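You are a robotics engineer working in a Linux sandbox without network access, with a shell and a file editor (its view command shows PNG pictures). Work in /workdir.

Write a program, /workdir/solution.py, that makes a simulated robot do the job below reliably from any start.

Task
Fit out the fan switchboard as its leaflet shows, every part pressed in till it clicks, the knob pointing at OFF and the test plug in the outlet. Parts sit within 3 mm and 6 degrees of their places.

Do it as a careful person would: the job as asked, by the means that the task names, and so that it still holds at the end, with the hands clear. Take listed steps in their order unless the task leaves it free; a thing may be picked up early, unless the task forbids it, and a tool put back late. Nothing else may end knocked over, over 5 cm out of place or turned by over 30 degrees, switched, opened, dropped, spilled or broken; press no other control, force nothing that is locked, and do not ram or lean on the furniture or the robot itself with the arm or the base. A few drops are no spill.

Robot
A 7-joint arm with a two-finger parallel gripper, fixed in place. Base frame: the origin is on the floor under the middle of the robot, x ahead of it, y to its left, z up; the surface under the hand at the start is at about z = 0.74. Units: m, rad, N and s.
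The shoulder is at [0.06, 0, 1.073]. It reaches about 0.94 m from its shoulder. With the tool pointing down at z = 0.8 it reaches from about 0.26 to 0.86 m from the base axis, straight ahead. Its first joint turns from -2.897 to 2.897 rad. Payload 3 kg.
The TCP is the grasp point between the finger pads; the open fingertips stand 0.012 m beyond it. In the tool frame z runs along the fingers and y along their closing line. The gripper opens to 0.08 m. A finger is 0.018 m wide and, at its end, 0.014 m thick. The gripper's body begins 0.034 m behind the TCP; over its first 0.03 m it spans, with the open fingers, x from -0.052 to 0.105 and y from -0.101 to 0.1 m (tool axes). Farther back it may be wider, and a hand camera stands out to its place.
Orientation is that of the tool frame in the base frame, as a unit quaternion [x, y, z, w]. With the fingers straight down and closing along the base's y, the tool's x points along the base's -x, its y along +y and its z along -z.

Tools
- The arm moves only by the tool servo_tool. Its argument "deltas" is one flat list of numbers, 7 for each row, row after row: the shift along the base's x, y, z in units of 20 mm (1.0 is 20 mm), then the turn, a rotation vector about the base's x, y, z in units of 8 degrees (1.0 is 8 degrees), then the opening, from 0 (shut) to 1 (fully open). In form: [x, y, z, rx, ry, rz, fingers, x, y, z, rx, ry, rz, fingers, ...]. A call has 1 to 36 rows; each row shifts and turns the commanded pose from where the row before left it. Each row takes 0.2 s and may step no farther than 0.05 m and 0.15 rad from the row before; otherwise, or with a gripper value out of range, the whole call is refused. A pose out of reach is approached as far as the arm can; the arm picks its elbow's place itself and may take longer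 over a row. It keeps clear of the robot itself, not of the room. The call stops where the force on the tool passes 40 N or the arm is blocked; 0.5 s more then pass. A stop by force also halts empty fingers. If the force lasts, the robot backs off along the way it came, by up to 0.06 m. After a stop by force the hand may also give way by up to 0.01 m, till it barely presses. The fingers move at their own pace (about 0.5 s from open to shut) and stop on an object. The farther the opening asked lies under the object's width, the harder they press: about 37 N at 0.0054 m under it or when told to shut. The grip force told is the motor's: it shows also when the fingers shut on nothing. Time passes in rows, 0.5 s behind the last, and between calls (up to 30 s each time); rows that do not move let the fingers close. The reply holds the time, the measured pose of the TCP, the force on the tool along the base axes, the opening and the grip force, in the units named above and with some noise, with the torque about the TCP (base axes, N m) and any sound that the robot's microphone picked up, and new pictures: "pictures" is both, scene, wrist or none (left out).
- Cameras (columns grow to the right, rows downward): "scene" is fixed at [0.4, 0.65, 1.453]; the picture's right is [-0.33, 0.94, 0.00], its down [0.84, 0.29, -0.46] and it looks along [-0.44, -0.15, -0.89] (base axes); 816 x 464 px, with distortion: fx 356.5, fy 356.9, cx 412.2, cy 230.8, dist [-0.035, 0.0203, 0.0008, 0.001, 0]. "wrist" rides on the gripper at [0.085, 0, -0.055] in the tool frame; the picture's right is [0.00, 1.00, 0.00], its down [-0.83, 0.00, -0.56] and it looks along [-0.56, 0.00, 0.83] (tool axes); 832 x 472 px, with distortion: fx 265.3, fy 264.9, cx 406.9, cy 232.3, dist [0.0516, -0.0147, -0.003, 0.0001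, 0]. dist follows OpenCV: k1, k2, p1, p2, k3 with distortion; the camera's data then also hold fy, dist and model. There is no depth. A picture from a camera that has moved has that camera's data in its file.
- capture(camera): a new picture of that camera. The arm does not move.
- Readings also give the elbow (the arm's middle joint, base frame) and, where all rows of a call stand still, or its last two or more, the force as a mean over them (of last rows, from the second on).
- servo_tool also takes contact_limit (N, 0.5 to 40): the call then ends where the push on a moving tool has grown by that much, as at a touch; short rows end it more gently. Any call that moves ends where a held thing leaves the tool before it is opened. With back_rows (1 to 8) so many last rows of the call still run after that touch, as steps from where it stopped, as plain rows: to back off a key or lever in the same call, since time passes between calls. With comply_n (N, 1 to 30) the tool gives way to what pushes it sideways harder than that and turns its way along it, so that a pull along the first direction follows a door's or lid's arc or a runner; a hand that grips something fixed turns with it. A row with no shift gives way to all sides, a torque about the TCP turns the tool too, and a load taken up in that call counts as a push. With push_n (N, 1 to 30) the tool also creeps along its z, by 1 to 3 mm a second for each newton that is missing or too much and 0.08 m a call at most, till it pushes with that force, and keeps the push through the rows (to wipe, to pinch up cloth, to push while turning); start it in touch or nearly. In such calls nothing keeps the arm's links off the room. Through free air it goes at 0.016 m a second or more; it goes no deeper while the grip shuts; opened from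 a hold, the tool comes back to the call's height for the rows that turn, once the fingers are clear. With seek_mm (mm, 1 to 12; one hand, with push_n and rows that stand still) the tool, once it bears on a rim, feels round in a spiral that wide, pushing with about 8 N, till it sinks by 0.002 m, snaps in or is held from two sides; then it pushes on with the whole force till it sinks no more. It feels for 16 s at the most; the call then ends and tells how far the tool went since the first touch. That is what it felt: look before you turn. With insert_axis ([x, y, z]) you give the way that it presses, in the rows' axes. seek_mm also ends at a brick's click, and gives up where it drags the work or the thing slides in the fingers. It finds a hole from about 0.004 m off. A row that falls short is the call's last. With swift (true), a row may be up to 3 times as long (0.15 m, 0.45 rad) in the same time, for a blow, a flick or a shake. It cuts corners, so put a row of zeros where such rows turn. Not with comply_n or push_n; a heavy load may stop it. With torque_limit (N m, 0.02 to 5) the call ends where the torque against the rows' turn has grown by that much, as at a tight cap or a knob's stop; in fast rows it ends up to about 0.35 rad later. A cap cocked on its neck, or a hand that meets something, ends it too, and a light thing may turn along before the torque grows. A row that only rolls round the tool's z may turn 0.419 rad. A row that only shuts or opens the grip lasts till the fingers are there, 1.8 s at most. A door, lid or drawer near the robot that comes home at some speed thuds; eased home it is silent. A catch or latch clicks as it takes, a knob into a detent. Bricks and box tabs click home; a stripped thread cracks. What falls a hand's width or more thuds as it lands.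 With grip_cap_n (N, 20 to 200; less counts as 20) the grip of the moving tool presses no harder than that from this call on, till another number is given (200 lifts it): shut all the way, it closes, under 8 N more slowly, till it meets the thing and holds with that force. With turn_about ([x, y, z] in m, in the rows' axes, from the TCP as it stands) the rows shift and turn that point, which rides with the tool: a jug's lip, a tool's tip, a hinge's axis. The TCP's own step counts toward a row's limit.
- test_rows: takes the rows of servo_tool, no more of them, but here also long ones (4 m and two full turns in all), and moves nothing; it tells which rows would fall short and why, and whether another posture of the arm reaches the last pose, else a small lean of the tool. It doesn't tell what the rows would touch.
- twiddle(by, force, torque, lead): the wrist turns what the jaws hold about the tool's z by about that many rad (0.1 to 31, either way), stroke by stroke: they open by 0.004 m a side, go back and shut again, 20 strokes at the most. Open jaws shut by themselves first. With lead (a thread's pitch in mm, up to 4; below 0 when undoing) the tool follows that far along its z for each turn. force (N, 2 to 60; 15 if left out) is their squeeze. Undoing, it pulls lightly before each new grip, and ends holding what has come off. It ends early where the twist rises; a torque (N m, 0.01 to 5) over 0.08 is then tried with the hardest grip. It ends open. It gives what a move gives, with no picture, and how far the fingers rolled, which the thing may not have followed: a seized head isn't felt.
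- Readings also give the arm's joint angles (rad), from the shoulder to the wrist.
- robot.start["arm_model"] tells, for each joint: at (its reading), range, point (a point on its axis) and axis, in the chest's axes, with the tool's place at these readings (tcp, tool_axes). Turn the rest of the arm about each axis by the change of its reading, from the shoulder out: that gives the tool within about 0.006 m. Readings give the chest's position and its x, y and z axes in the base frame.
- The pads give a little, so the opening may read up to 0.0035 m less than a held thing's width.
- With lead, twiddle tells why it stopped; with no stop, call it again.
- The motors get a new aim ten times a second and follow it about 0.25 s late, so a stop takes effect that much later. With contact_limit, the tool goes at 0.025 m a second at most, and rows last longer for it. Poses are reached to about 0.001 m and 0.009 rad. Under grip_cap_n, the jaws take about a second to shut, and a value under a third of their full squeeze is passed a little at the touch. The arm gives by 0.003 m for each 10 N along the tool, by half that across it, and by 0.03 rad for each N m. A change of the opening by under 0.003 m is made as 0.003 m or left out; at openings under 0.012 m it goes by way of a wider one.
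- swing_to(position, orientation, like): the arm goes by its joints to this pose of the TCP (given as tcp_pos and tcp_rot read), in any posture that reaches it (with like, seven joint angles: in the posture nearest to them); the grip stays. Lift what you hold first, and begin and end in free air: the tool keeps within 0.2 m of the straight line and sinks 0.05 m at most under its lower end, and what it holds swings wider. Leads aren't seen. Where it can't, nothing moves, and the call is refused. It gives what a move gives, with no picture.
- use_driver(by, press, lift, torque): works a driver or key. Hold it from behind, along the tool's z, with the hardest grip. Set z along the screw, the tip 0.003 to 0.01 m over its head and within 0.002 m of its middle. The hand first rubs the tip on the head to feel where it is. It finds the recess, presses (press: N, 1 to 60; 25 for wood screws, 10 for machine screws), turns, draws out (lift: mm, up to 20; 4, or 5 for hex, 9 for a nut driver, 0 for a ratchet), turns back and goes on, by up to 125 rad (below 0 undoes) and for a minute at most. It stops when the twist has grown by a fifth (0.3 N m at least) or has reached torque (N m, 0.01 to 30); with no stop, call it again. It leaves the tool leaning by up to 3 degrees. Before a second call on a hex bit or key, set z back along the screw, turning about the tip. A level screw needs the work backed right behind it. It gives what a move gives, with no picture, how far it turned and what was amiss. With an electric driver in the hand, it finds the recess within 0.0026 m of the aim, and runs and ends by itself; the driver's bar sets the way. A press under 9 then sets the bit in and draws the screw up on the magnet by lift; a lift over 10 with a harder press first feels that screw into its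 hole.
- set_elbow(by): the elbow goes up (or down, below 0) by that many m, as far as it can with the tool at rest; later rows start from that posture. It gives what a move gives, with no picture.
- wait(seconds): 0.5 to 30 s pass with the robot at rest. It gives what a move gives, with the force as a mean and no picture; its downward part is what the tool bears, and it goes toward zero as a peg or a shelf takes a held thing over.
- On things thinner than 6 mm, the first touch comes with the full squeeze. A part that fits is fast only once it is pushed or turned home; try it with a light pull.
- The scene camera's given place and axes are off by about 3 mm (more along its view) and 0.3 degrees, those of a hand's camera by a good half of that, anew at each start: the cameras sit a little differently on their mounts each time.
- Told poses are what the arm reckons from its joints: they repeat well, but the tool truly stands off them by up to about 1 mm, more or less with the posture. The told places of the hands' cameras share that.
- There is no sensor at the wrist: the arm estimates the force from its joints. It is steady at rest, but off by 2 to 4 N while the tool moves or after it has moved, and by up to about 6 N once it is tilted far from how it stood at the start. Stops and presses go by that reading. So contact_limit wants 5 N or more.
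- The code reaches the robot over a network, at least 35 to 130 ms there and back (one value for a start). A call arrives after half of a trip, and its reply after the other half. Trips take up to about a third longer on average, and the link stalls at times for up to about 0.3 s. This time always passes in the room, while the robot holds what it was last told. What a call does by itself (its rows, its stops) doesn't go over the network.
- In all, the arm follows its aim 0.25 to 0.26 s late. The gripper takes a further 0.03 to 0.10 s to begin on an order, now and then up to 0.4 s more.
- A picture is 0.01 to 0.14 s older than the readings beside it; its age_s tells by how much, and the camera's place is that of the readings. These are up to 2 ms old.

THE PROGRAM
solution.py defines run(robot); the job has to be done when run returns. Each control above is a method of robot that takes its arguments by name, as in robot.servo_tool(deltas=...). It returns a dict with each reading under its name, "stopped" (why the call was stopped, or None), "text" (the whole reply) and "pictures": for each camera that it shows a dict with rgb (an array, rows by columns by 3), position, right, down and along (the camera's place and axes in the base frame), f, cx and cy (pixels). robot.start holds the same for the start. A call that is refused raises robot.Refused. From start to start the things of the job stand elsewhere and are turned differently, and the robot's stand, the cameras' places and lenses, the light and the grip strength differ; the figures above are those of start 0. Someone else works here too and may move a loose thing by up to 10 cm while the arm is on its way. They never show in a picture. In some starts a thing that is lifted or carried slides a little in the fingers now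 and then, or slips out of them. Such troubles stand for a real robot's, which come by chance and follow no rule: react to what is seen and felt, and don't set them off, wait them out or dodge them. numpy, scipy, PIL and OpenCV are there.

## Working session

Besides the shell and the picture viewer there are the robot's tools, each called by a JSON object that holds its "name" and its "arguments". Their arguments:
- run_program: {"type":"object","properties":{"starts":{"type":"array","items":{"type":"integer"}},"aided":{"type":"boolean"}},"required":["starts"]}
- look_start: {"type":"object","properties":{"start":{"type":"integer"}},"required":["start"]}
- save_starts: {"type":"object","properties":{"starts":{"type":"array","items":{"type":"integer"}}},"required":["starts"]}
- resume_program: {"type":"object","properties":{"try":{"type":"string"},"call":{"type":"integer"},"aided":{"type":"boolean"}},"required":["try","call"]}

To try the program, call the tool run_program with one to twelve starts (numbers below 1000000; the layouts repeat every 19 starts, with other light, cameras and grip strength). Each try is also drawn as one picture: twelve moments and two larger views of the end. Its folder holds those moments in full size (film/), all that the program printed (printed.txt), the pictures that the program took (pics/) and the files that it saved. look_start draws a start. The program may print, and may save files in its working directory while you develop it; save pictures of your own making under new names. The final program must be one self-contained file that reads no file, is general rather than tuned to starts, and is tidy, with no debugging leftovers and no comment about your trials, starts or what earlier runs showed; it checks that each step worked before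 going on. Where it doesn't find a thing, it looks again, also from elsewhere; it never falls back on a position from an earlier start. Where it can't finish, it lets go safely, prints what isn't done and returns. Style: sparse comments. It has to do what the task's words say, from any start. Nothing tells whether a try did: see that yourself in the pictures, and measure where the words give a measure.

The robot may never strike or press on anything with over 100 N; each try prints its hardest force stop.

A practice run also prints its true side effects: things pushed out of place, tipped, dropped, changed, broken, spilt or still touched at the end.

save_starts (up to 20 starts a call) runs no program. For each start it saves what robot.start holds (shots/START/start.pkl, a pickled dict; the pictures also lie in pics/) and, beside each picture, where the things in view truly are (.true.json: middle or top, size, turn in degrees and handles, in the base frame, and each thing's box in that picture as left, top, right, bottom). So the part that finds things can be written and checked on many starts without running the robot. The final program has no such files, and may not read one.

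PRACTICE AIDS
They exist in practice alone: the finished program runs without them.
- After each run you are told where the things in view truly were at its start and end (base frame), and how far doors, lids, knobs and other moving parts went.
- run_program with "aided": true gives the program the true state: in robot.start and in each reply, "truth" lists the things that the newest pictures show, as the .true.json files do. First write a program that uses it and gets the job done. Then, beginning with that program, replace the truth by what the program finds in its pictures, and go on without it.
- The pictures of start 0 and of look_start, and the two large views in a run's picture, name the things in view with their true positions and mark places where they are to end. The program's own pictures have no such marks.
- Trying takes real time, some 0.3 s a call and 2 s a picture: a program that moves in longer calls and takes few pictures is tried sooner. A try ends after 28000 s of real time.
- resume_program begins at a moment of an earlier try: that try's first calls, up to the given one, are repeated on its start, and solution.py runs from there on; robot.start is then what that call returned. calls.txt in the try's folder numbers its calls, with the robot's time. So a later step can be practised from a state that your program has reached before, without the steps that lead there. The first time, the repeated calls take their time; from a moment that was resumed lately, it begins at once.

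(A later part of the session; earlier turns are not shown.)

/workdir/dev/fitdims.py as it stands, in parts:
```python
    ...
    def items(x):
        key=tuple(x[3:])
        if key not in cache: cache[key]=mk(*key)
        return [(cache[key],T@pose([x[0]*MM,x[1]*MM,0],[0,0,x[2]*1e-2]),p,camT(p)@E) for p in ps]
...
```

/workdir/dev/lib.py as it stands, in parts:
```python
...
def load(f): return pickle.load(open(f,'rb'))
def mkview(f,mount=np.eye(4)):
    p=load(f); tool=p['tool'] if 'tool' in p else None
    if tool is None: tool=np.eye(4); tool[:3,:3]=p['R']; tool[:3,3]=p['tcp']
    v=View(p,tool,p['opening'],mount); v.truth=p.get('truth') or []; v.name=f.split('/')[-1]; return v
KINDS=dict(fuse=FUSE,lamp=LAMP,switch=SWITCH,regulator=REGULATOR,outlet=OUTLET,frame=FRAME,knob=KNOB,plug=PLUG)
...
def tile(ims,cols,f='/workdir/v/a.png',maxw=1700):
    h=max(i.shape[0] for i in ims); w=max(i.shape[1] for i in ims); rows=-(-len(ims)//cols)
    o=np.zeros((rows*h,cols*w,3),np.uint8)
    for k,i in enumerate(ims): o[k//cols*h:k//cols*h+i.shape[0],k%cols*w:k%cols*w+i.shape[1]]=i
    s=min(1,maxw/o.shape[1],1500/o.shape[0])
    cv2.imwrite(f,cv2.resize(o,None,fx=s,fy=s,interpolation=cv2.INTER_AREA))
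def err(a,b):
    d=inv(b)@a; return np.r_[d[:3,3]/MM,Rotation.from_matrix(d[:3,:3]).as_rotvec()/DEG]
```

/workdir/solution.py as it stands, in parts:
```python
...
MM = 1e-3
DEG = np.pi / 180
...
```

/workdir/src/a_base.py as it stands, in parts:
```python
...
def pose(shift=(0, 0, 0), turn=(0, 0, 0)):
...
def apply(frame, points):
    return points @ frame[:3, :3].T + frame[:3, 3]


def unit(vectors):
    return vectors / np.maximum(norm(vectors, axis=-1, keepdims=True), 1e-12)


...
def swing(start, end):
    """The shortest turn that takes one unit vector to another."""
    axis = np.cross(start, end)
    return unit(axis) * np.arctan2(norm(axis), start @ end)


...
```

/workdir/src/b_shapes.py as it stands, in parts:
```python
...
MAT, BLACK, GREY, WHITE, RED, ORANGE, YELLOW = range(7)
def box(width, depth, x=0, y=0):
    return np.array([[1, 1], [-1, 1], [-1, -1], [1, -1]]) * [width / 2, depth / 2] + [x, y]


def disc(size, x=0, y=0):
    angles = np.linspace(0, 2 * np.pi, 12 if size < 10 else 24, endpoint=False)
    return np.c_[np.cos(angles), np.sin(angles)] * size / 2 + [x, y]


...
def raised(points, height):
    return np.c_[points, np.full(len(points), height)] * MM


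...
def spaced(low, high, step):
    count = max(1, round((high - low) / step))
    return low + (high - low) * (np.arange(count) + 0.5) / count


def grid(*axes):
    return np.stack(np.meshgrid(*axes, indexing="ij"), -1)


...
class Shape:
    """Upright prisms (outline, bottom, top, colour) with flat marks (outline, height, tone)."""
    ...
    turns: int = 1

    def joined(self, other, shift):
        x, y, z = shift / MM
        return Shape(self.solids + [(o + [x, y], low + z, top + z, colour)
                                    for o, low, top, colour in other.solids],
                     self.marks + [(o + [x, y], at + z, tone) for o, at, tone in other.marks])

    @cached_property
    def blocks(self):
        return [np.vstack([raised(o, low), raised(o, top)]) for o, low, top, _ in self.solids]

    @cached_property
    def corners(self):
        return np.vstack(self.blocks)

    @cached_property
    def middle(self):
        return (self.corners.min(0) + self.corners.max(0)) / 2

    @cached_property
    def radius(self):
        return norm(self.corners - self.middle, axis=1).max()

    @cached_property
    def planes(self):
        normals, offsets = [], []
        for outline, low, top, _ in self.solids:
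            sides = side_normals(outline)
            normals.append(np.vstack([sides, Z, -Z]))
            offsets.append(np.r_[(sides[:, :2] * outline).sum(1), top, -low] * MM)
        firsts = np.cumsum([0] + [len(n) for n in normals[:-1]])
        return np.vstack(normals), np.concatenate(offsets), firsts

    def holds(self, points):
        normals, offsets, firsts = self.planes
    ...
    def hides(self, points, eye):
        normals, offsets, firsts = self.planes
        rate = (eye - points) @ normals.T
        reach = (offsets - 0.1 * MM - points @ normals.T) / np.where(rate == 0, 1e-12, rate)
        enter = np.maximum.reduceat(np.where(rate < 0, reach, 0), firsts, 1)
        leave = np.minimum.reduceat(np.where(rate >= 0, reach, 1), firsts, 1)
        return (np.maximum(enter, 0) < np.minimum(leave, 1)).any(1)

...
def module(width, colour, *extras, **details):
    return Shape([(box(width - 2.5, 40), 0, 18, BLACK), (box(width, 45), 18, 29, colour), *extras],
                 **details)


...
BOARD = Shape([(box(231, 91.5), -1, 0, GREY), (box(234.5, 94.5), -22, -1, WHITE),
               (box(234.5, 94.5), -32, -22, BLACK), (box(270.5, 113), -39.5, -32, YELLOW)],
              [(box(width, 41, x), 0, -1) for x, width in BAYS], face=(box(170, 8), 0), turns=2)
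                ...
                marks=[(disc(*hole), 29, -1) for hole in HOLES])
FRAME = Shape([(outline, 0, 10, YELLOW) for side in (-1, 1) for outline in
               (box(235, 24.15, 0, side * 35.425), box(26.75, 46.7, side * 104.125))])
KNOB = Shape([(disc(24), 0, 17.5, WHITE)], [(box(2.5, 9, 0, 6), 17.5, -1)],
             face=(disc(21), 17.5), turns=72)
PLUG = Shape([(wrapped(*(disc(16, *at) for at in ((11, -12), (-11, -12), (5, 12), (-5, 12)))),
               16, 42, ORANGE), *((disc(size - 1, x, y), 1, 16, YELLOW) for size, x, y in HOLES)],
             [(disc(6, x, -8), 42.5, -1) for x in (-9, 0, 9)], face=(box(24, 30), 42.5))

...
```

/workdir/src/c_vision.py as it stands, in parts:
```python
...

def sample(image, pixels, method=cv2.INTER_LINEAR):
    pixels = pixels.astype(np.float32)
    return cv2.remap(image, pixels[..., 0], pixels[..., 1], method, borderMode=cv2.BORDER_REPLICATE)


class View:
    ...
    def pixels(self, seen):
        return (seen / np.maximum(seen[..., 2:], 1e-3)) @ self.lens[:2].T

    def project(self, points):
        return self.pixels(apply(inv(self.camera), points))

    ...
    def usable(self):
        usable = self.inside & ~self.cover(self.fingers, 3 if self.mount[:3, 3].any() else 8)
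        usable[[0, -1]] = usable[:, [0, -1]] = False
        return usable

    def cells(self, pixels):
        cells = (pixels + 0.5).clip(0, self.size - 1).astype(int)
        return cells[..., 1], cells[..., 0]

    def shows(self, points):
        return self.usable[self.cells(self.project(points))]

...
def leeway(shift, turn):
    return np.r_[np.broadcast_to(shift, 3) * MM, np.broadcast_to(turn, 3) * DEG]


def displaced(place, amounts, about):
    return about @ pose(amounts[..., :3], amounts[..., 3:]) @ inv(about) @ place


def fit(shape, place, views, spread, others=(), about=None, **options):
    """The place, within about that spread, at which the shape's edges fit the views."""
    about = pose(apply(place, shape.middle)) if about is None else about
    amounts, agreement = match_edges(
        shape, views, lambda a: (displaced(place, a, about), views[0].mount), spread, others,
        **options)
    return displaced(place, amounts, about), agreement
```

View /workdir/v/a.png

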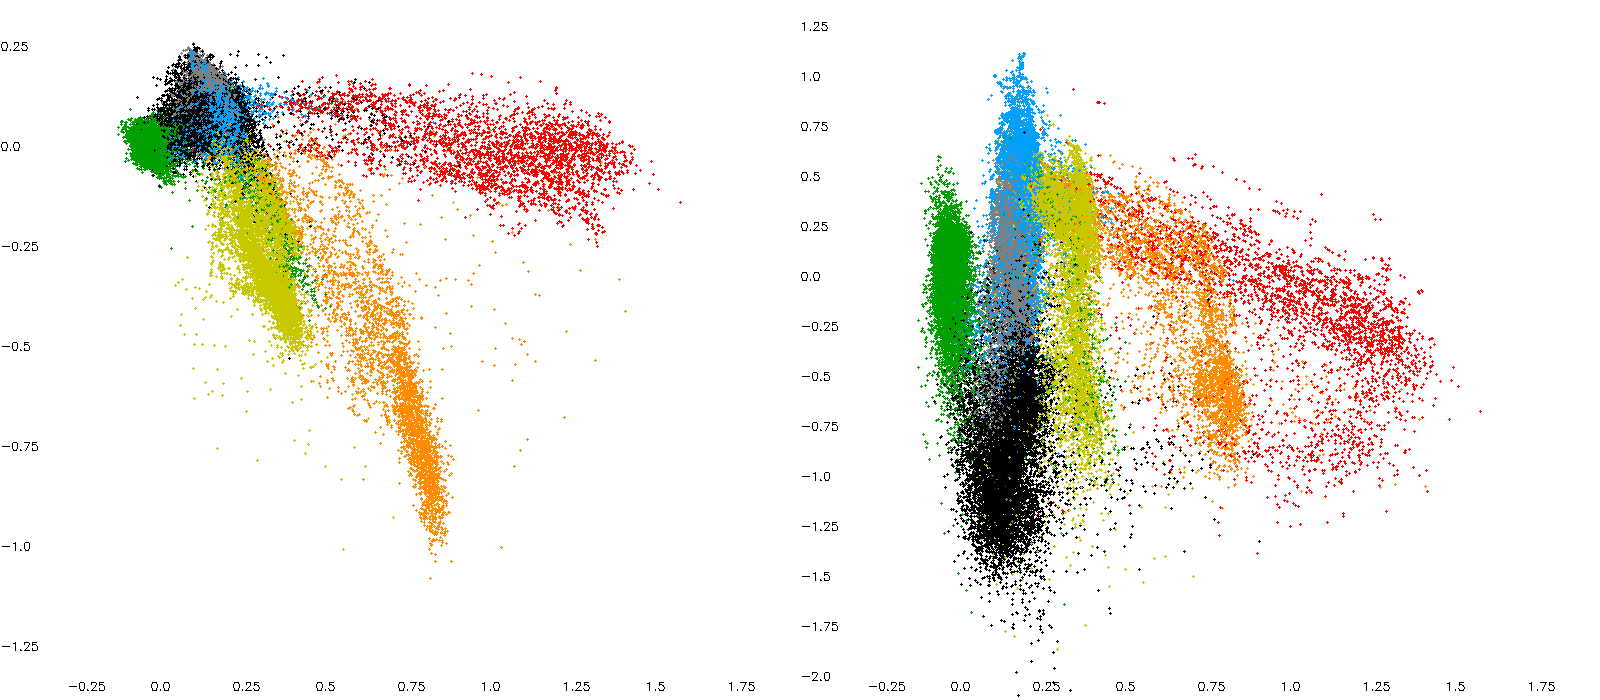

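```bash
cd /workdir; python3 - <<'E'
s=open('src/b_shapes.py').read()
s=s.replace("FRAME = Shape([(outline, 0, 10, YELLOW)","FRAME = Shape([(outline, 0, 9, YELLOW)")
s=s.replace("""KNOB = Shape([(disc(24), 0, 17.5, WHITE)], [(box(2.5, 9, 0, 6), 17.5, -1)],
             face=(disc(21), 17.5), turns=72)""","""KNOB = Shape([(disc(24.3), 0, 16.3, WHITE)], [(box(2.2, 9, 0, 5.7), 17.2, -1)],
             face=(disc(21), 17), turns=72)""")
s=s.replace("16, 42, ORANGE), *((disc(size - 1, x, y), 1, 16, YELLOW)","17, 43, ORANGE), *((disc(size - 1, x, y), 1, 17, YELLOW)").replace("42.5, -1) for x in (-9, 0, 9)], face=(box(24, 30), 42.5))","43.5, -1) for x in (-9, 0, 9)], face=(box(24, 30), 43.5))")
open('src/b_shapes.py','w').write(s)
s=open('src/c_vision.py').read()
s=s.replace('''def sample(image''','''# Ranges of hue in degrees, of strength and of lightness beside the mat, for each colour.
COLOURS = {MAT: ((112, 190), (0.12, 0.5), (-1.1, 9)),
           BLACK: ((-999, 999), (-1, 0.25), (-9, -0.35)),
           GREY: ((-999, 999), (-1, 0.15), (-0.85, 0.45)),
           WHITE: ((-999, 999), (-1, 0.15), (-0.1, 9)),
           RED: ((-20, 22), (0.18, 9), (-9, 9)),
           ORANGE: ((22, 61), (0.22, 9), (-9, 9)),
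           YELLOW: ((50, 102), (0.1, 0.8), (-1.2, 9))}
CHANCE = np.random.default_rng(0)


def between(values, limits, softness):
    low, high = limits
    return np.clip(np.minimum(values - low, high - values) / softness + 0.5, 0, 1)


def sample(image''')
s=s.replace('''    def cells(self, pixels):''','''    @cached_property
    def colours(self):
        """How well each pixel suits each colour. The green mat sets the white balance."""
        red, green, blue = cv2.split(np.log(cv2.GaussianBlur(self.rgb, (0, 0), 0.8) + 6))
        tints = np.dstack([red - green, blue - green, (red + green + blue) / 3])
        some = tints[self.usable][::11]
        greenness = np.minimum(-some[:, 0], 0.05 - some[:, 1])
        mat = np.median(some[greenness >= np.percentile(greenness, 94)], 0)
        for _ in range(3):
            mat = np.median(some[norm(some[:, :2] - mat[:2], axis=1) < 0.08], 0)
        warm, cool, lightness = cv2.split(tints - mat - np.float32([0.21, 0.13, 0]))
        hue = (np.arctan2(-cool, warm) / DEG + 90) % 360 - 90
        strength = np.hypot(warm, cool)
        shares = np.dstack([between(hue, hues, 14) * between(strength, strengths, 0.08)
                            * between(lightness, lights, 0.6)
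                            for hues, strengths, lights in COLOURS.values()])
        shares[..., 1:] -= 0.7 * shares[..., :1] + 0.3
        return shares * self.usable[..., None]

    def cells(self, pixels):''')
s+='''

def colour_match(shape, places, views, every=1):
    """For each place: how much of the shape's skin shows its colour, and how much is in view."""
    points, normals, colours = (part[::every] for part in shape.skin)
    match, area = np.zeros((2, len(places)))
    for view in views:
        frames = inv(view.camera) @ places
        sight = unit(frames[:, :3] @ np.r_[shape.middle, 1])
        facing = np.maximum(-np.einsum("ni,nij->nj", sight, frames[:, :3, :3]) @ normals.T, 0)
        image = (view.lens @ frames[:, :3]).astype(np.float32) @ np.float32(
            np.c_[points, np.ones(len(points))].T)
        cells = view.cells((image[:, :2] / np.maximum(image[:, 2:], 1e-3)).transpose(0, 2, 1))
        match += (facing * view.colours[(*cells, colours)]).sum(1)
        area += (facing * view.usable[cells]).sum(1)
    return match, area


def colour_around(shape, middles, views):
    """How much the shape's main colour goes on outside it."""
    colour = shape.solids[min(1, len(shape.solids) - 1) if shape is not PLUG else 0][3]
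    ring = raised(disc(2.3 * shape.radius / MM), 0)
    total, count = 0, 1e-6
    for view in views:
        cells = view.cells(view.pixels(apply(inv(view.camera), middles)[:, None] + ring))
        total = total + view.colours[(*cells, colour)].clip(0).sum(1)
        count = count + view.usable[cells].sum(1)
    return total / count


def climb(shape, places, views, spread, about=None, rounds=7, brood=24):
    """Moves each place by trial to where the colours match better; the best come first."""
    for shrink in 0.72 ** np.arange(rounds):
        amounts = CHANCE.normal(size=(len(places), brood, 6)) * spread * shrink
        amounts *= CHANCE.random(amounts.shape) < 0.6
        amounts[:, 0] = 0
        pivots = pose(places[:, :3] @ np.r_[shape.middle, 1])[:, None] if about is None else about
        trials = displaced(places[:, None], amounts, pivots)
        match = colour_match(shape, trials.reshape(-1, 4, 4), views)[0].reshape(-1, brood)
        places = trials[np.arange(len(places)), match.argmax(1)]
    return places[np.argsort(-match.max(1))]


def read_marks(shape, place, views, others=()):
    """The place turned about its z so that the marks on its face suit the views."""
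    if shape.turns == 1:
        return place
    points, tones = shape.pattern
    places = place @ pose(turn=Z * np.linspace(0, 2 * np.pi, shape.turns, endpoint=False)[:, None])
    marked = points @ places[:, :3, :3].transpose(0, 2, 1) + places[:, None, :3, 3]
    likeness = np.zeros(shape.turns)
    for view in views:
        sight = view.eye - marked[0].mean(0)
        seen = view.shows(marked[0])
        for thing, where in others:
            seen &= ~thing.hides(apply(inv(where), marked[0]), apply(inv(where), view.eye))
        if seen.mean() > 0.9:
            green = sample(view.tones[..., 1], view.project(marked))
            green = unit(green - green.mean(1, keepdims=True))
            likeness += green @ unit(tones - tones.mean()) * max(0, sight @ place[:3, 2]) / norm(
                sight) ** 3
    return places[likeness.argmax()]


@dataclass
class Sighting:
    place: np.ndarray
    edges: float
    colour: float

    @property
    def merit(self):
        return self.edges + self.colour


def settle(shape, place, views, spread, others=(), about=None):
    """Fits the shape from a nearby place and tells how well it suits."""
    place, _ = fit(shape, place, views, spread, others, about)
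    turned = read_marks(shape, place, views, others)
    place, edges = fit(shape, turned, views, spread / 2, others, about, reaches=(2, 1.5, 1.2))
    match, area = colour_match(shape, place[None], views)
    return Sighting(place, edges, match[0] / (area[0] + 3))


def best_views(views, point, count):
    views = [view for view in views if view.shows(point)]
    return sorted(views, key=lambda view: norm(view.eye - point) / max(
        0.05, unit(view.eye - point)[2]))[:count]


def distinct(items, alike, count):
    kept = []
    for item in items:
        if len(kept) < count and not any(alike(item, other) for other in kept):
            kept.append(item)
    return kept


def resting(shape, ups, yaws, spots):
    """Places with those sides up and those yaws, with the shape's middle over the spots."""
    places = pose(turn=Z * yaws[:, None]) @ pose(turn=[swing(up + 1e-9, Z) for up in ups])
    return places


SIDES = pose(turn=np.array([0 * X, X, -X, Y, -Y, 2 * X]) * np.pi / 2)


def set_on(shape, turns, spots):
    """Places with those turns at which the shape stands on the spots."""
    places = turns.copy()
    places[:, :3, 3] = spots - turns[:, :3, :3] @ shape.middle * [1, 1, 0]
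    places[:, 2, 3] -= (turns[:, 2, :3] @ shape.corners.T).min(1)
    return places


def search(shape, spots, views, others=(), sides=SIDES, tries=4):
    """Looks for the shape on any of the spots, with any of those sides up."""
    turns = pose(turn=Z * CHANCE.uniform(0, 2 * np.pi, (len(spots), 1)))
    places = set_on(shape, turns @ sides[CHANCE.integers(-8, len(sides), len(spots)).clip(0)], spots)
    middles = places[:, :3] @ np.r_[shape.middle, 1]
    match, area = colour_match(shape, places, views, every=5)
    promise = match / (area + area.max() / 3) - colour_around(shape, middles, views)
    picks = distinct(np.argsort(-promise)[:600], lambda i, j: norm(middles[i] - middles[j])
                     < min(shape.radius, 0.05), tries)
    turns = (pose(turn=Z * np.arange(24)[:, None] * 15 * DEG)[:, None] @ sides).reshape(-1, 4, 4)
    step = leeway(2 + shape.radius / MM / 15, [7, 7, 10] if len(sides) > 1 else [0, 0, 10])
    found = []
    for i in picks:
        near = best_views(views, middles[i], 5)
        if not near or promise[i] < promise[picks[0]] - 0.3:
            continue
        first = climb(shape, places[i][None], near, step * [1, 1, 0, 0, 0, 1])[0]
        starts = set_on(shape, turns, np.r_[apply(first, shape.middle)[:2], spots[i, 2]])
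        match = colour_match(shape, starts, near)[0].reshape(24, -1)
        starts = starts.reshape(24, -1, 4, 4)[np.argsort(-match, 0)[:2], np.arange(len(sides))]
        for place in climb(shape, starts.reshape(-1, 4, 4), near, step)[:4]:
            found.append(settle(shape, place, near, leeway(3, 6), others))
    return sorted(found, key=lambda sighting: -sighting.merit)
'''
a=s.index("def resting("); b=s.index("SIDES = pose")
s=s[:a]+s[b:]
open('src/c_vision.py','w').write(s)
E
cat > dev/tsearch.py <<'E'
from lib import *
lab=load('label.pkl')
def sym(k,e):
    if k in('fuse','lamp','switch','frame') and abs(e[5])>90: return True
for n in map(int,sys.argv[1:]):
    B,E,things=lab[n]
    vs=[mkview(f'../data/{n}/{k}.pkl',E) for k in ['s1','s2','s3','s4','s5','s6']]
    spots=apply(B,grid(spaced(-.33,.27,.006),spaced(-.24,.22,.006),[-.0395]).reshape(-1,3))
    loc=apply(inv(B),spots); spots=spots[~((abs(loc[:,0])<.125)&(abs(loc[:,1])<.055))]
    t0=time.time(); line=f'{n}: '
    for k,s in KINDS.items():
        f=search(s,spots,vs,[(BOARD,B)],sides=SIDES[:1] if k=='frame' else SIDES)
        tr=[P for kk,P in things if kk==k]
        def ok(x):
            for P in tr:
                for Q in ([P,P@pose(turn=Z*np.pi)] if k in('fuse','lamp','switch','frame') else [P]):
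                    e=err(x.place,Q)
                    if norm(e[:3])<2 and norm(e[3:])<6: return id(P)
        good=[max([x for x in f if ok(x)==id(P)],key=lambda x:x.merit,default=None) for P in tr]
        near=[x.merit for x in f if not ok(x) and any(norm(x.place[:3,3]-P[:3,3])<.045 for P in tr)]
        far=[x.merit for x in f if not any(norm(x.place[:3,3]-P[:3,3])<.045 for P in tr)]
        line+=f"{k[:4]} "+'/'.join('MISS' if g is None else f'{g.edges:.2f}+{g.colour:.2f}' for g in good)+f" ({max(near,default=0):.2f},{max(far,default=0):.2f}){'!!' if f and not ok(f[0]) else ''} "
    print(line,f'{time.time()-t0:.0f}s',flush=True)
E
cd dev; export OMP_NUM_THREADS=1 OPENBLAS_NUM_THREADS=1; python3 label.py | tail -10; (python3 tsearch.py 0 1 2 3 4 & python3 tsearch.py 5 6 7 8 9; wait)
```

```text
board 1618 472; fuse 460 246; lamp 412 260; switch 432 258; regulator 468 283; outlet 420 276; frame 632 261; knob 324 154; plug 888 247; 1.0211174488067627
fuse [ -0.2    0.22  -0.65   0.03   0.3    0.06 -39.67   0.58] [1.01 0.86 0.66 0.61 0.45 0.44 0.48 0.05] 0.47
lamp [ -0.07   0.3   -0.44  -0.    -0.11   0.2  -39.48   0.62] [1.02 0.87 0.81 0.51 0.76 0.6  0.32 0.06] 0.5
switch [  0.11   0.17  -0.41   0.01  -0.15  -0.06 -39.43   0.64] [1.12 0.78 0.8  0.59 1.05 0.4  0.39 0.06] 0.54
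regulator [ -0.1    0.06  -0.2    0.16  -0.19   0.18 -39.4    0.64] [0.79 0.77 0.84 0.48 0.55 0.32 0.29 0.06] 0.54
outlet [ -0.07  -0.02  -0.72  -0.18  -0.33   0.1  -39.74   0.73] [1.07 0.8  0.89 0.84 0.5  0.29 0.27 0.1 ] 0.53
frame [ -0.67   0.32  -0.89   0.    -0.08   0.04 -39.89   0.78] [0.99 0.72 1.02 0.14 0.12 0.24 0.32 0.07] 0.6
knob [ -0.21   0.    -0.76  -0.04   0.07  -0.2  -39.64   0.76] [1.02 1.03 0.79 0.87 1.26 1.54 0.36 0.07] 0.6
board [-0.03  0.    0.1  -0.   -0.06  0.   -1.11  0.78] [0.08 0.07 0.85 0.14 0.07 0.   0.83 0.04] 0.67
plug [ -0.29  -0.53  -0.24  -0.01  -0.02  -0.   -39.46   0.68] [0.72 0.59 0.62 0.34 0.25 0.38 0.69 0.06] 0.58Traceback (most recent call last):
  File "/workdir/dev/tsearch.py", line 12, in <module>
    f=search(s,spots,vs,[(BOARD,B)],sides=SIDES[:1] if k=='frame' else SIDES)
  File "/workdir/src/c_vision.py", line 301, in search
    first = climb(shape, places[i][None], near, step * [1, 1, 0, 0, 0, 1])[0]
            ~~~~~^^^^^^^^^^^^^^^^^^^^^^^^^^^^^^^^^^^^^^^^^^^^^^^^^^^^^^^^^
  File "/workdir/src/c_vision.py", line 213, in climb
    trials = displaced(places[:, None], amounts, pivots)
  File "/workdir/src/c_vision.py", line 166, in displaced
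    return about @ pose(amounts[..., :3], amounts[..., 3:]) @ inv(about) @ place
                   ~~~~^^^^^^^^^^^^^^^^^^^^^^^^^^^^^^^^^^^^
  File "/workdir/src/a_base.py", line 28, in pose
    out[..., :3, :3] = Rotation.from_rotvec(np.array(turn)).as_matrix()
                       ~~~~~~~~~~~~~~~~~~~~^^^^^^^^^^^^^^^^
  File "scipy/spatial/transform/_rotation.pyx", line 1280, in scipy.spatial.transform._rotation.Rotation.from_rotvec
ValueError: Expected `rot_vec` to have shape (3,) or (N, 3), got (1, 24, 3)
Traceback (most recent call last):
  File "/workdir/dev/tsearch.py", line 12, in <module>
    f=search(s,spots,vs,[(BOARD,B)],sides=SIDES[:1] if k=='frame' else SIDES)
  File "/workdir/src/c_vision.py", line 301, in search
    first = climb(shape, places[i][None], near, step * [1, 1, 0, 0, 0, 1])[0]
            ~~~~~^^^^^^^^^^^^^^^^^^^^^^^^^^^^^^^^^^^^^^^^^^^^^^^^^^^^^^^^^
  File "/workdir/src/c_vision.py", line 213, in climb
    trials = displaced(places[:, None], amounts, pivots)
  File "/workdir/src/c_vision.py", line 166, in displaced
    return about @ pose(amounts[..., :3], amounts[..., 3:]) @ inv(about) @ place
                   ~~~~^^^^^^^^^^^^^^^^^^^^^^^^^^^^^^^^^^^^
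  File "/workdir/src/a_base.py", line 28, in pose
    out[..., :3, :3] = Rotation.from_rotvec(np.array(turn)).as_matrix()
                       ~~~~~~~~~~~~~~~~~~~~^^^^^^^^^^^^^^^^
  File "scipy/spatial/transform/_rotation.pyx", line 1280, in scipy.spatial.transform._rotation.Rotation.from_rotvec
ValueError: Expected `rot_vec` to have shape (3,) or (N, 3), got (1, 24, 3)
```

```bash
cd /workdir; python3 - <<'E'
s=open('src/a_base.py').read()
s=s.replace("    out[..., :3, :3] = Rotation.from_rotvec(np.array(turn)).as_matrix()\n","    out[..., :3, :3] = Rotation.from_rotvec(turn.reshape(-1, 3).copy()).as_matrix().reshape(\n        out[..., :3, :3].shape)\n")
open('src/a_base.py','w').write(s)
E
cd dev; export OMP_NUM_THREADS=1 OPENBLAS_NUM_THREADS=1; (python3 tsearch.py 0 1 2 3 4 & python3 tsearch.py 5 6 7 8 9; wait)
```

```text
0: fuse 0.56+0.44 (0.81,0.00) lamp 0.62+0.55 (0.65,0.56) swit 0.68+0.58/MISS (0.47,0.88) regu 0.69+0.48 (0.50,0.75) outl 0.87+0.54 (0.63,0.95) fram 0.74+0.65 (0.00,0.43) knob 0.81+0.55 (1.35,0.00)!! plug  (0.00,0.85)!!  8s
5: fuse 0.60+0.40 (0.80,0.00) lamp 0.62+0.56 (0.71,0.67) swit 0.59+0.54/0.54+0.57 (0.50,1.00) regu 0.73+0.49 (0.54,0.89) outl 0.70+0.59 (0.63,0.97) fram 0.81+0.69 (1.13,1.06) knob 0.69+0.54 (1.24,0.00) plug MISS (0.71,0.64)!!  10s
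1: fuse 0.63+0.59 (0.95,0.58) lamp 0.75+0.52 (0.60,0.52) swit MISS/MISS (0.00,0.95)!! regu 0.74+0.47 (0.50,0.87) outl 0.78+0.62 (0.66,1.06) fram 0.82+0.68 (0.00,0.00) knob 0.90+0.48 (1.38,0.91)!! plug MISS (0.72,0.64)!!  9s
6: fuse 0.50+0.48 (0.80,0.64) lamp MISS (0.00,0.49)!! swit 0.57+0.54/0.65+0.52 (0.49,0.95) regu 0.53+0.47 (0.49,0.75) outl 0.67+0.58 (0.54,0.86) fram 0.78+0.64 (0.00,0.85) knob 0.66+0.48 (1.14,0.00)!! plug 0.76+0.43 (0.59,0.55)  11s
7: fuse 0.60+0.27 (0.62,0.00) lamp 0.69+0.52 (0.46,0.37) swit MISS/0.62+0.45 (0.48,0.73) regu 0.67+0.37 (0.53,0.65) outl 0.65+0.46 (0.45,0.51) fram 0.83+0.58 (0.00,0.00) knob 0.73+0.54 (1.30,0.80)!! plug MISS (0.80,0.71)!!  7s
2: fuse 0.56+0.48 (0.79,0.68) lamp 0.76+0.58 (0.55,0.46) swit MISS/MISS (0.00,0.72)!! regu 0.70+0.33 (0.43,0.87) outl 0.80+0.59 (0.56,1.10) fram 0.89+0.60 (0.00,0.00) knob 0.93+0.49 (1.42,0.95) plug 0.74+0.48 (0.00,0.83)  13s
8: fuse 0.59+0.46 (0.84,0.56) lamp 0.63+0.47 (0.46,0.34) swit 0.61+0.50/0.59+0.57 (0.51,0.96) regu 0.69+0.34 (0.50,0.88) outl 0.72+0.56 (0.55,0.99) fram 0.86+0.58 (0.00,0.40) knob 0.80+0.47 (1.28,0.00)!! plug MISS (0.71,0.80)!!  10s
3: fuse 0.70+0.29 (0.75,0.63) lamp 0.75+0.61 (0.63,0.71) swit MISS/0.71+0.55 (0.49,0.90) regu 0.68+0.34 (0.80,0.84) outl 0.75+0.58 (0.57,1.03) fram 0.84+0.63 (0.00,0.00) knob 0.83+0.35 (1.17,0.00) plug MISS (0.84,0.80)!!  13s
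9: fuse 0.63+0.47 (0.86,0.61) lamp 0.73+0.57 (0.61,0.42) swit 0.69+0.55/0.60+0.58 (0.53,0.80) regu 0.77+0.39 (0.51,0.00) outl 0.94+0.51 (0.71,1.01) fram 0.85+0.64 (0.00,0.69) knob 0.90+0.55 (1.45,0.00)!! plug MISS (0.82,0.77)!!  10s
4: fuse 0.60+0.49 (0.90,0.54) lamp 0.68+0.53 (0.58,0.54) swit 0.65+0.58/0.73+0.59 (0.52,0.88) regu 0.67+0.42 (0.45,0.74) outl 0.76+0.56 (0.58,0.69) fram 0.80+0.69 (0.00,0.00) knob 0.83+0.53 (1.35,0.00) plug 0.64+0.48 (0.00,0.74)  13s
```

```bash
cd /workdir/dev; cat > vcol.py <<'E'
from lib import *
lab=load('label.pkl'); ims=[]
pal=np.array([(0,120,0),(70,0,70),(128,128,128),(255,255,255),(0,0,255),(0,140,255),(0,230,230)],float)
for n,k in [(1,'s1'),(1,'s5'),(2,'s1'),(7,'s5')]:
    v=mkview(f'../data/{n}/{k}.pkl',lab[n][1]); c=v.colours.copy(); c[...,1:]+=.3; c=c.clip(0)*v.usable[...,None]
    ims+=[v.rgb[::-1,::-1,::-1].astype(np.uint8),((c@pal)/np.maximum(c.sum(2,keepdims=True),1))[::-1,::-1].astype(np.uint8)]
tile(ims,2,maxw=1400)
E
python3 vcol.py
```

```text
(no output)
```

View /workdir/v/a.png

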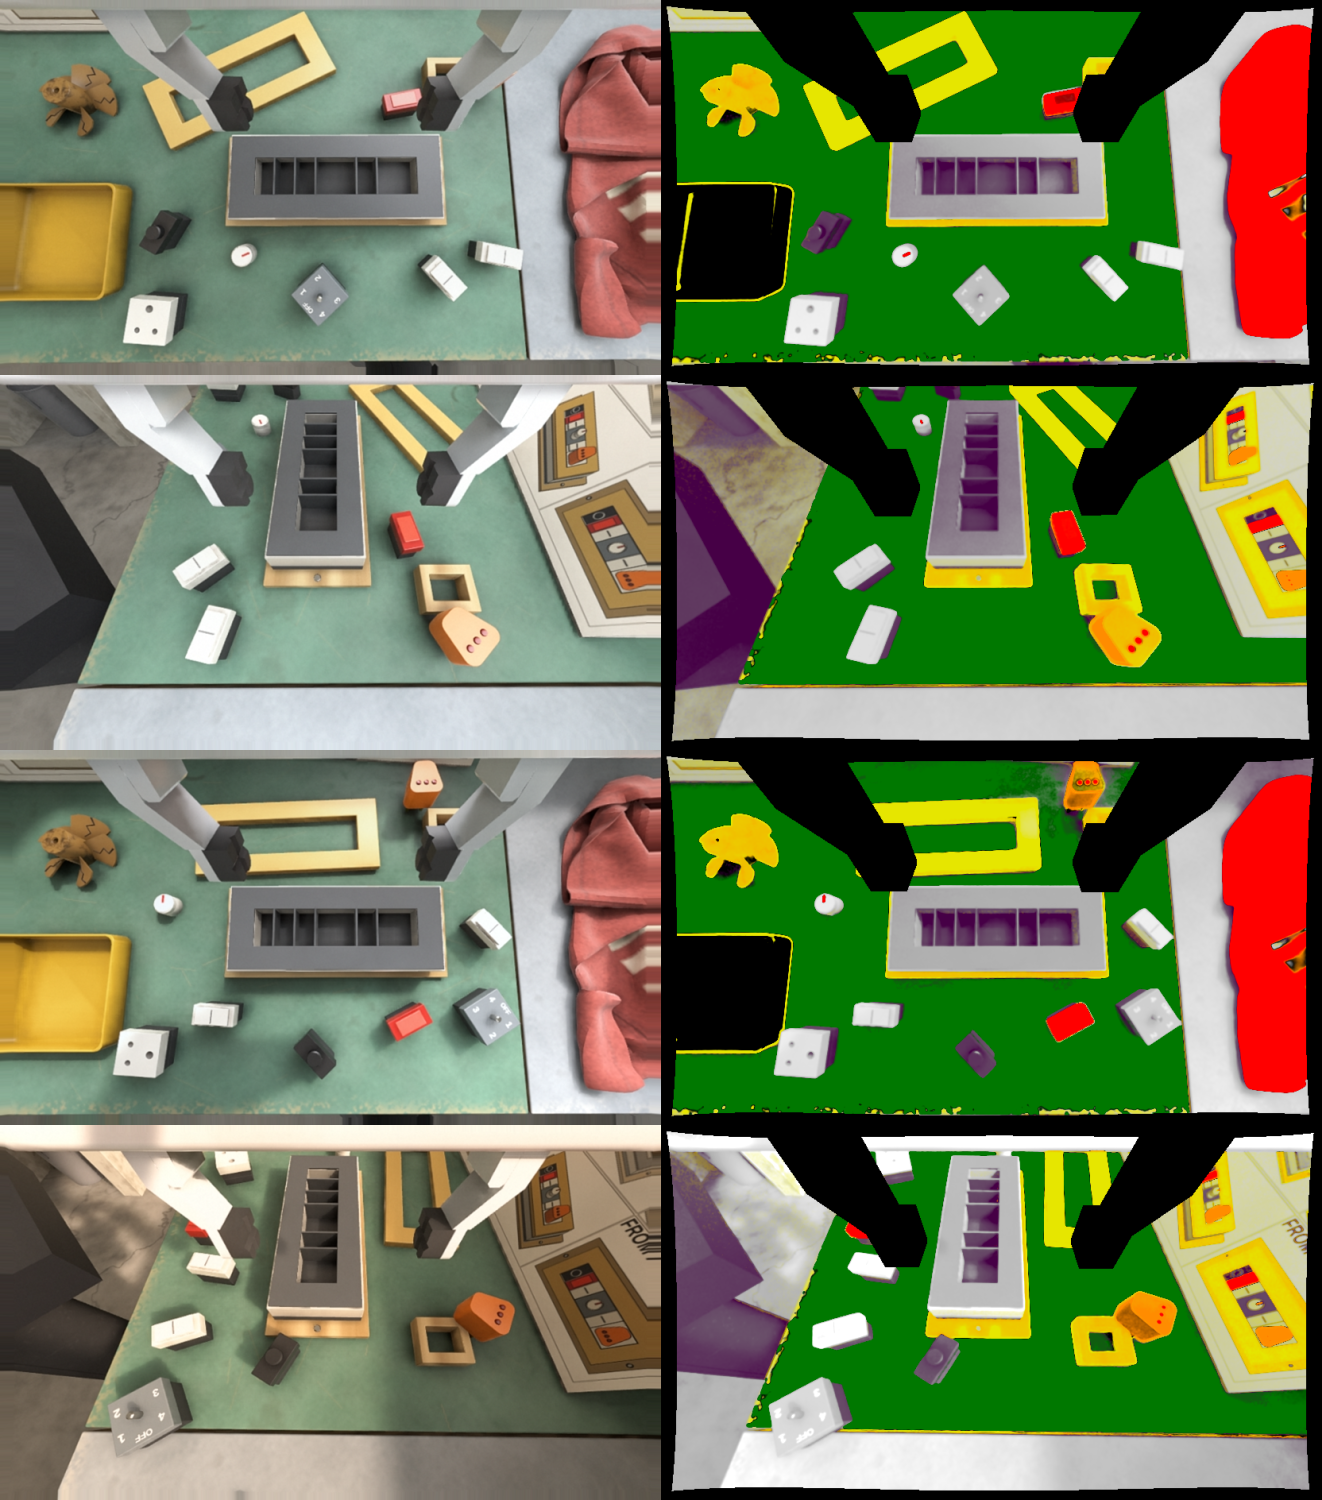

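```bash
cd /workdir; python3 - <<'E'
s=open('src/c_vision.py').read()
s=s.replace("shares[..., 1:] -= 0.7 * shares[..., :1] + 0.3","shares[..., 1:] -= shares[..., :1]")
s=s.replace("    colour = shape.solids[min(1, len(shape.solids) - 1) if shape is not PLUG else 0][3]\n","").replace("view.colours[(*cells, colour)].clip(0)","view.colours[(*cells, shape.solids[0][3])].clip(0)")
a=s.index("def search(")
s=s[:a]+'''def search(shape, spots, views, others=(), sides=SIDES, tries=5):
    """Looks for the shape on any of the spots, with any of those sides up; the best come first."""
    turns = pose(turn=Z * CHANCE.uniform(0, 2 * np.pi, (len(spots), 1)))
    places = set_on(shape, turns @ sides[CHANCE.integers(-8, len(sides), len(spots)).clip(0)], spots)
    middles = places[:, :3] @ np.r_[shape.middle, 1]
    match, area = colour_match(shape, places, views, every=5)
    promise = match / (area + area.max() / 8) - colour_around(shape, middles, views)
    picks = distinct(np.argsort(-promise)[:600], lambda i, j: norm(middles[i] - middles[j])
                     < min(1.3 * shape.radius, 0.05), tries)
    turns = (pose(turn=Z * np.arange(24)[:, None] * 15 * DEG)[:, None] @ sides).reshape(-1, 4, 4)
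    step = leeway(2 + shape.radius / MM / 15, [6, 6, 10] if len(sides) > 1 else [0, 0, 10])
    found = []
    for i in picks:
        near = best_views(views, middles[i], 4)
        if not near or promise[i] < promise[picks[0]] - 0.5:
            continue
        first = climb(shape, places[i][None], near, step * [1, 1, 0, 0, 0, 1])[0]
        starts = set_on(shape, turns, np.r_[apply(first, shape.middle)[:2], spots[i, 2]])
        match = colour_match(shape, starts, near)[0].reshape(24, -1)
        peaks = match + 1e3 * (match >= np.maximum(np.roll(match, 1, 0), np.roll(match, -1, 0)))
        starts = starts.reshape(24, -1, 4, 4)[np.argsort(-peaks, 0)[:3], np.arange(len(sides))]
        rough = [fit(shape, place, near[:3], leeway(3, 6), reaches=(5, 3, 1.5))
                 for place in climb(shape, starts.reshape(-1, 4, 4), near, step, rounds=5)[:12]]
        found += [settle(shape, place, near, leeway(3, 6), others)
                  for place, _ in sorted(rough, key=lambda pair: -pair[1])[:3]]
    return sorted(found, key=lambda sighting: -sighting.merit)
'''
open('src/c_vision.py','w').write(s)
s=open('src/b_shapes.py').read()
s=s.replace("[(box(width - 2.5, 40), 0, 18, BLACK), (box(width, 45), 18, 29, colour), *extras]","[(box(width, 45), 18, 29, colour), (box(width - 2.5, 40), 0, 18, BLACK), *extras]")
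s=s.replace("face=(box(24, 30), 43.5))","face=(disc(27), 43.5), turns=24)")
open('src/b_shapes.py','w').write(s)
E
cd dev; export OMP_NUM_THREADS=1 OPENBLAS_NUM_THREADS=1; (python3 tsearch.py 0 1 2 3 4 & python3 tsearch.py 5 6 7 8 9; wait)
```

```text
5: fuse 0.61+0.65 (0.00,0.68) lamp 0.63+0.85 (0.00,0.84) swit 0.56+0.79/0.56+0.88 (0.00,1.27) regu 0.74+0.79 (0.00,1.18) outl 0.70+0.88 (0.00,1.27) fram 0.82+0.99 (1.45,1.20) knob 0.74+0.83 (1.58,0.00)!! plug MISS (1.00,1.15)!!  21s
0: fuse 0.61+0.75 (0.00,0.98) lamp 0.62+0.84 (0.00,0.92) swit 0.69+0.83/0.62+0.90 (0.00,1.10) regu 0.69+0.74 (0.00,1.16) outl 0.87+0.82 (0.00,1.25) fram 0.75+0.96 (0.21,0.61) knob MISS (1.72,1.25)!! plug  (0.00,1.13)!!  21s
6: fuse 0.53+0.72 (0.00,1.21) lamp MISS (0.00,0.73)!! swit MISS/MISS (0.00,1.21)!! regu 0.55+0.73 (0.00,1.06) outl 0.66+0.87 (0.00,1.19) fram 0.76+0.92 (0.21,1.04) knob MISS (1.42,1.34)!! plug 0.75+0.73 (0.87,1.21)  22s
1: fuse 0.65+0.86 (0.00,1.17) lamp 0.76+0.81 (0.00,0.69) swit 0.71+0.83/0.70+0.86 (0.00,1.12) regu 0.75+0.70 (0.00,1.17) outl 0.85+0.91 (0.00,1.34) fram 0.84+0.98 (0.00,0.48) knob MISS (1.74,1.40)!! plug MISS (0.91,0.97)!!  23s
7: fuse 0.61+0.54 (0.00,1.11) lamp 0.78+0.86 (0.00,0.75) swit 0.63+0.74/0.65+0.73 (0.00,0.86) regu 0.67+0.62 (0.00,1.12) outl 0.75+0.73 (0.00,1.37) fram 0.85+0.91 (0.16,0.74) knob MISS (1.59,1.11)!! plug 0.78+0.70 (1.04,0.99)  22s
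2: fuse 0.55+0.76 (1.06,0.98) lamp 0.76+0.87 (0.00,0.90) swit 0.68+0.83/MISS (0.00,1.07) regu 0.72+0.58 (0.00,1.20) outl 0.85+0.88 (0.00,1.40) fram 0.88+0.99 (0.05,0.78) knob MISS (1.68,1.38)!! plug 0.74+0.78 (1.03,0.95)  23s
3: fuse 0.73+0.55 (0.00,0.84) lamp 0.71+0.89 (0.00,1.00) swit 0.78+0.81/0.70+0.83 (0.00,1.16) regu 0.69+0.62 (0.00,1.02) outl 0.73+0.85 (0.00,1.32) fram 0.84+0.95 (0.00,0.96) knob MISS (1.46,1.40)!! plug 0.76+0.77 (1.12,0.97)  21s
8: fuse 0.57+0.68 (0.00,0.91) lamp 0.66+0.75 (0.00,0.72) swit 0.64+0.74/0.55+0.84 (0.00,1.20) regu 0.74+0.65 (0.00,1.22) outl 0.77+0.83 (0.00,1.42) fram 0.86+0.89 (0.05,0.91) knob MISS (1.57,1.15)!! plug 0.79+0.70 (1.06,1.25)  24s
4: fuse 0.62+0.76 (0.00,1.05) lamp 0.68+0.82 (0.00,0.95) swit 0.74+0.85/0.79+0.87 (0.00,1.09) regu 0.69+0.71 (0.00,1.07) outl 0.83+0.83 (0.00,1.12) fram 0.78+0.99 (1.34,0.88) knob MISS (1.67,1.36)!! plug 0.64+0.79 (0.98,1.34)  18s
9: fuse 0.62+0.77 (0.00,0.93) lamp 0.72+0.85 (0.00,0.64) swit MISS/0.58+0.89 (0.00,1.25) regu 0.79+0.67 (0.00,1.14) outl 0.95+0.80 (0.00,1.31) fram 0.85+0.93 (0.24,1.12) knob MISS (1.72,1.39)!! plug 0.93+0.80 (0.86,1.14)  20s
```

```bash
cd /workdir/dev; cat > tprom.py <<'E'
from lib import *
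lab=load('label.pkl')
res={}
for n in range(19):
    B,E,things=lab[n]
    vs=[mkview(f'../data/{n}/{k}.pkl',E) for k in ['s1','s2','s3','s4','s5','s6']]
    spots=apply(B,grid(spaced(-.33,.27,.006),spaced(-.24,.22,.006),[-.0395]).reshape(-1,3))
    loc=apply(inv(B),spots); spots=spots[~((abs(loc[:,0])<.125)&(abs(loc[:,1])<.055))]
    for k,shape in KINDS.items():
        sides=SIDES[:1] if k=='frame' else SIDES
        turns = pose(turn=Z * CHANCE.uniform(0, 2 * np.pi, (len(spots), 1)))
        places = set_on(shape, turns @ sides[CHANCE.integers(-8, len(sides), len(spots)).clip(0)], spots)
        middles = places[:, :3] @ np.r_[shape.middle, 1]
        match, area = colour_match(shape, places, vs, every=5); ring=colour_around(shape, middles, vs)
        for w in (1,1.5,2,3):
          for a in (8,3):
            promise=match/(area+area.max()/a)-w*ring
            picks = distinct(np.argsort(-promise)[:600], lambda i, j: norm(middles[i] - middles[j]) < min(1.3 * shape.radius, 0.05), 15)
            for kk,P in things:
                if kk==k:
                    d=[norm(middles[i]-apply(P,shape.middle)) for i in picks]; r=int(np.argmin(d)); 
                    res.setdefault((w,a),{}).setdefault(k,[]).append(r if d[r]<.02 else 99)
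for key,r in res.items(): print(key,{k:sorted(v)[-4:] for k,v in r.items()})
E
OMP_NUM_THREADS=1 python3 tprom.py
```

```text
(1, 8) {'fuse': [0, 0, 0, 1], 'lamp': [5, 6, 7, 7], 'switch': [7, 8, 10, 99], 'regulator': [0, 1, 1, 1], 'outlet': [0, 0, 1, 2], 'frame': [1, 3, 99, 99], 'knob': [0, 0, 0, 0], 'plug': [0, 0, 0, 1]}
(1, 3) {'fuse': [0, 0, 0, 0], 'lamp': [5, 6, 7, 7], 'switch': [5, 7, 9, 99], 'regulator': [1, 1, 1, 1], 'outlet': [0, 1, 1, 1], 'frame': [0, 3, 99, 99], 'knob': [0, 0, 0, 0], 'plug': [0, 0, 0, 1]}
(1.5, 8) {'fuse': [0, 0, 0, 0], 'lamp': [6, 7, 7, 7], 'switch': [5, 7, 9, 99], 'regulator': [1, 1, 1, 1], 'outlet': [0, 0, 1, 1], 'frame': [0, 5, 99, 99], 'knob': [0, 0, 0, 0], 'plug': [0, 0, 0, 0]}
(1.5, 3) {'fuse': [0, 0, 0, 0], 'lamp': [7, 7, 8, 9], 'switch': [4, 5, 11, 99], 'regulator': [1, 1, 1, 10], 'outlet': [0, 1, 1, 1], 'frame': [5, 99, 99, 99], 'knob': [0, 0, 99, 99], 'plug': [0, 0, 0, 0]}
(2, 8) {'fuse': [0, 0, 0, 0], 'lamp': [7, 7, 8, 8], 'switch': [6, 7, 9, 99], 'regulator': [1, 1, 6, 12], 'outlet': [0, 0, 1, 1], 'frame': [1, 5, 99, 99], 'knob': [0, 2, 99, 99], 'plug': [0, 0, 0, 0]}
(2, 3) {'fuse': [0, 0, 1, 1], 'lamp': [7, 8, 9, 14], 'switch': [6, 99, 99, 99], 'regulator': [8, 10, 10, 99], 'outlet': [0, 0, 1, 1], 'frame': [2, 3, 99, 99], 'knob': [99, 99, 99, 99], 'plug': [0, 0, 9, 99]}
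(3, 8) {'fuse': [0, 0, 1, 1], 'lamp': [8, 8, 11, 11], 'switch': [14, 99, 99, 99], 'regulator': [12, 14, 14, 99], 'outlet': [0, 1, 1, 1], 'frame': [3, 10, 99, 99], 'knob': [99, 99, 99, 99], 'plug': [2, 2, 5, 99]}
(3, 3) {'fuse': [0, 2, 2, 6], 'lamp': [8, 8, 10, 99], 'switch': [99, 99, 99, 99], 'regulator': [99, 99, 99, 99], 'outlet': [0, 1, 1, 1], 'frame': [6, 99, 99, 99], 'knob': [99, 99, 99, 99], 'plug': [99, 99, 99, 99]}
```

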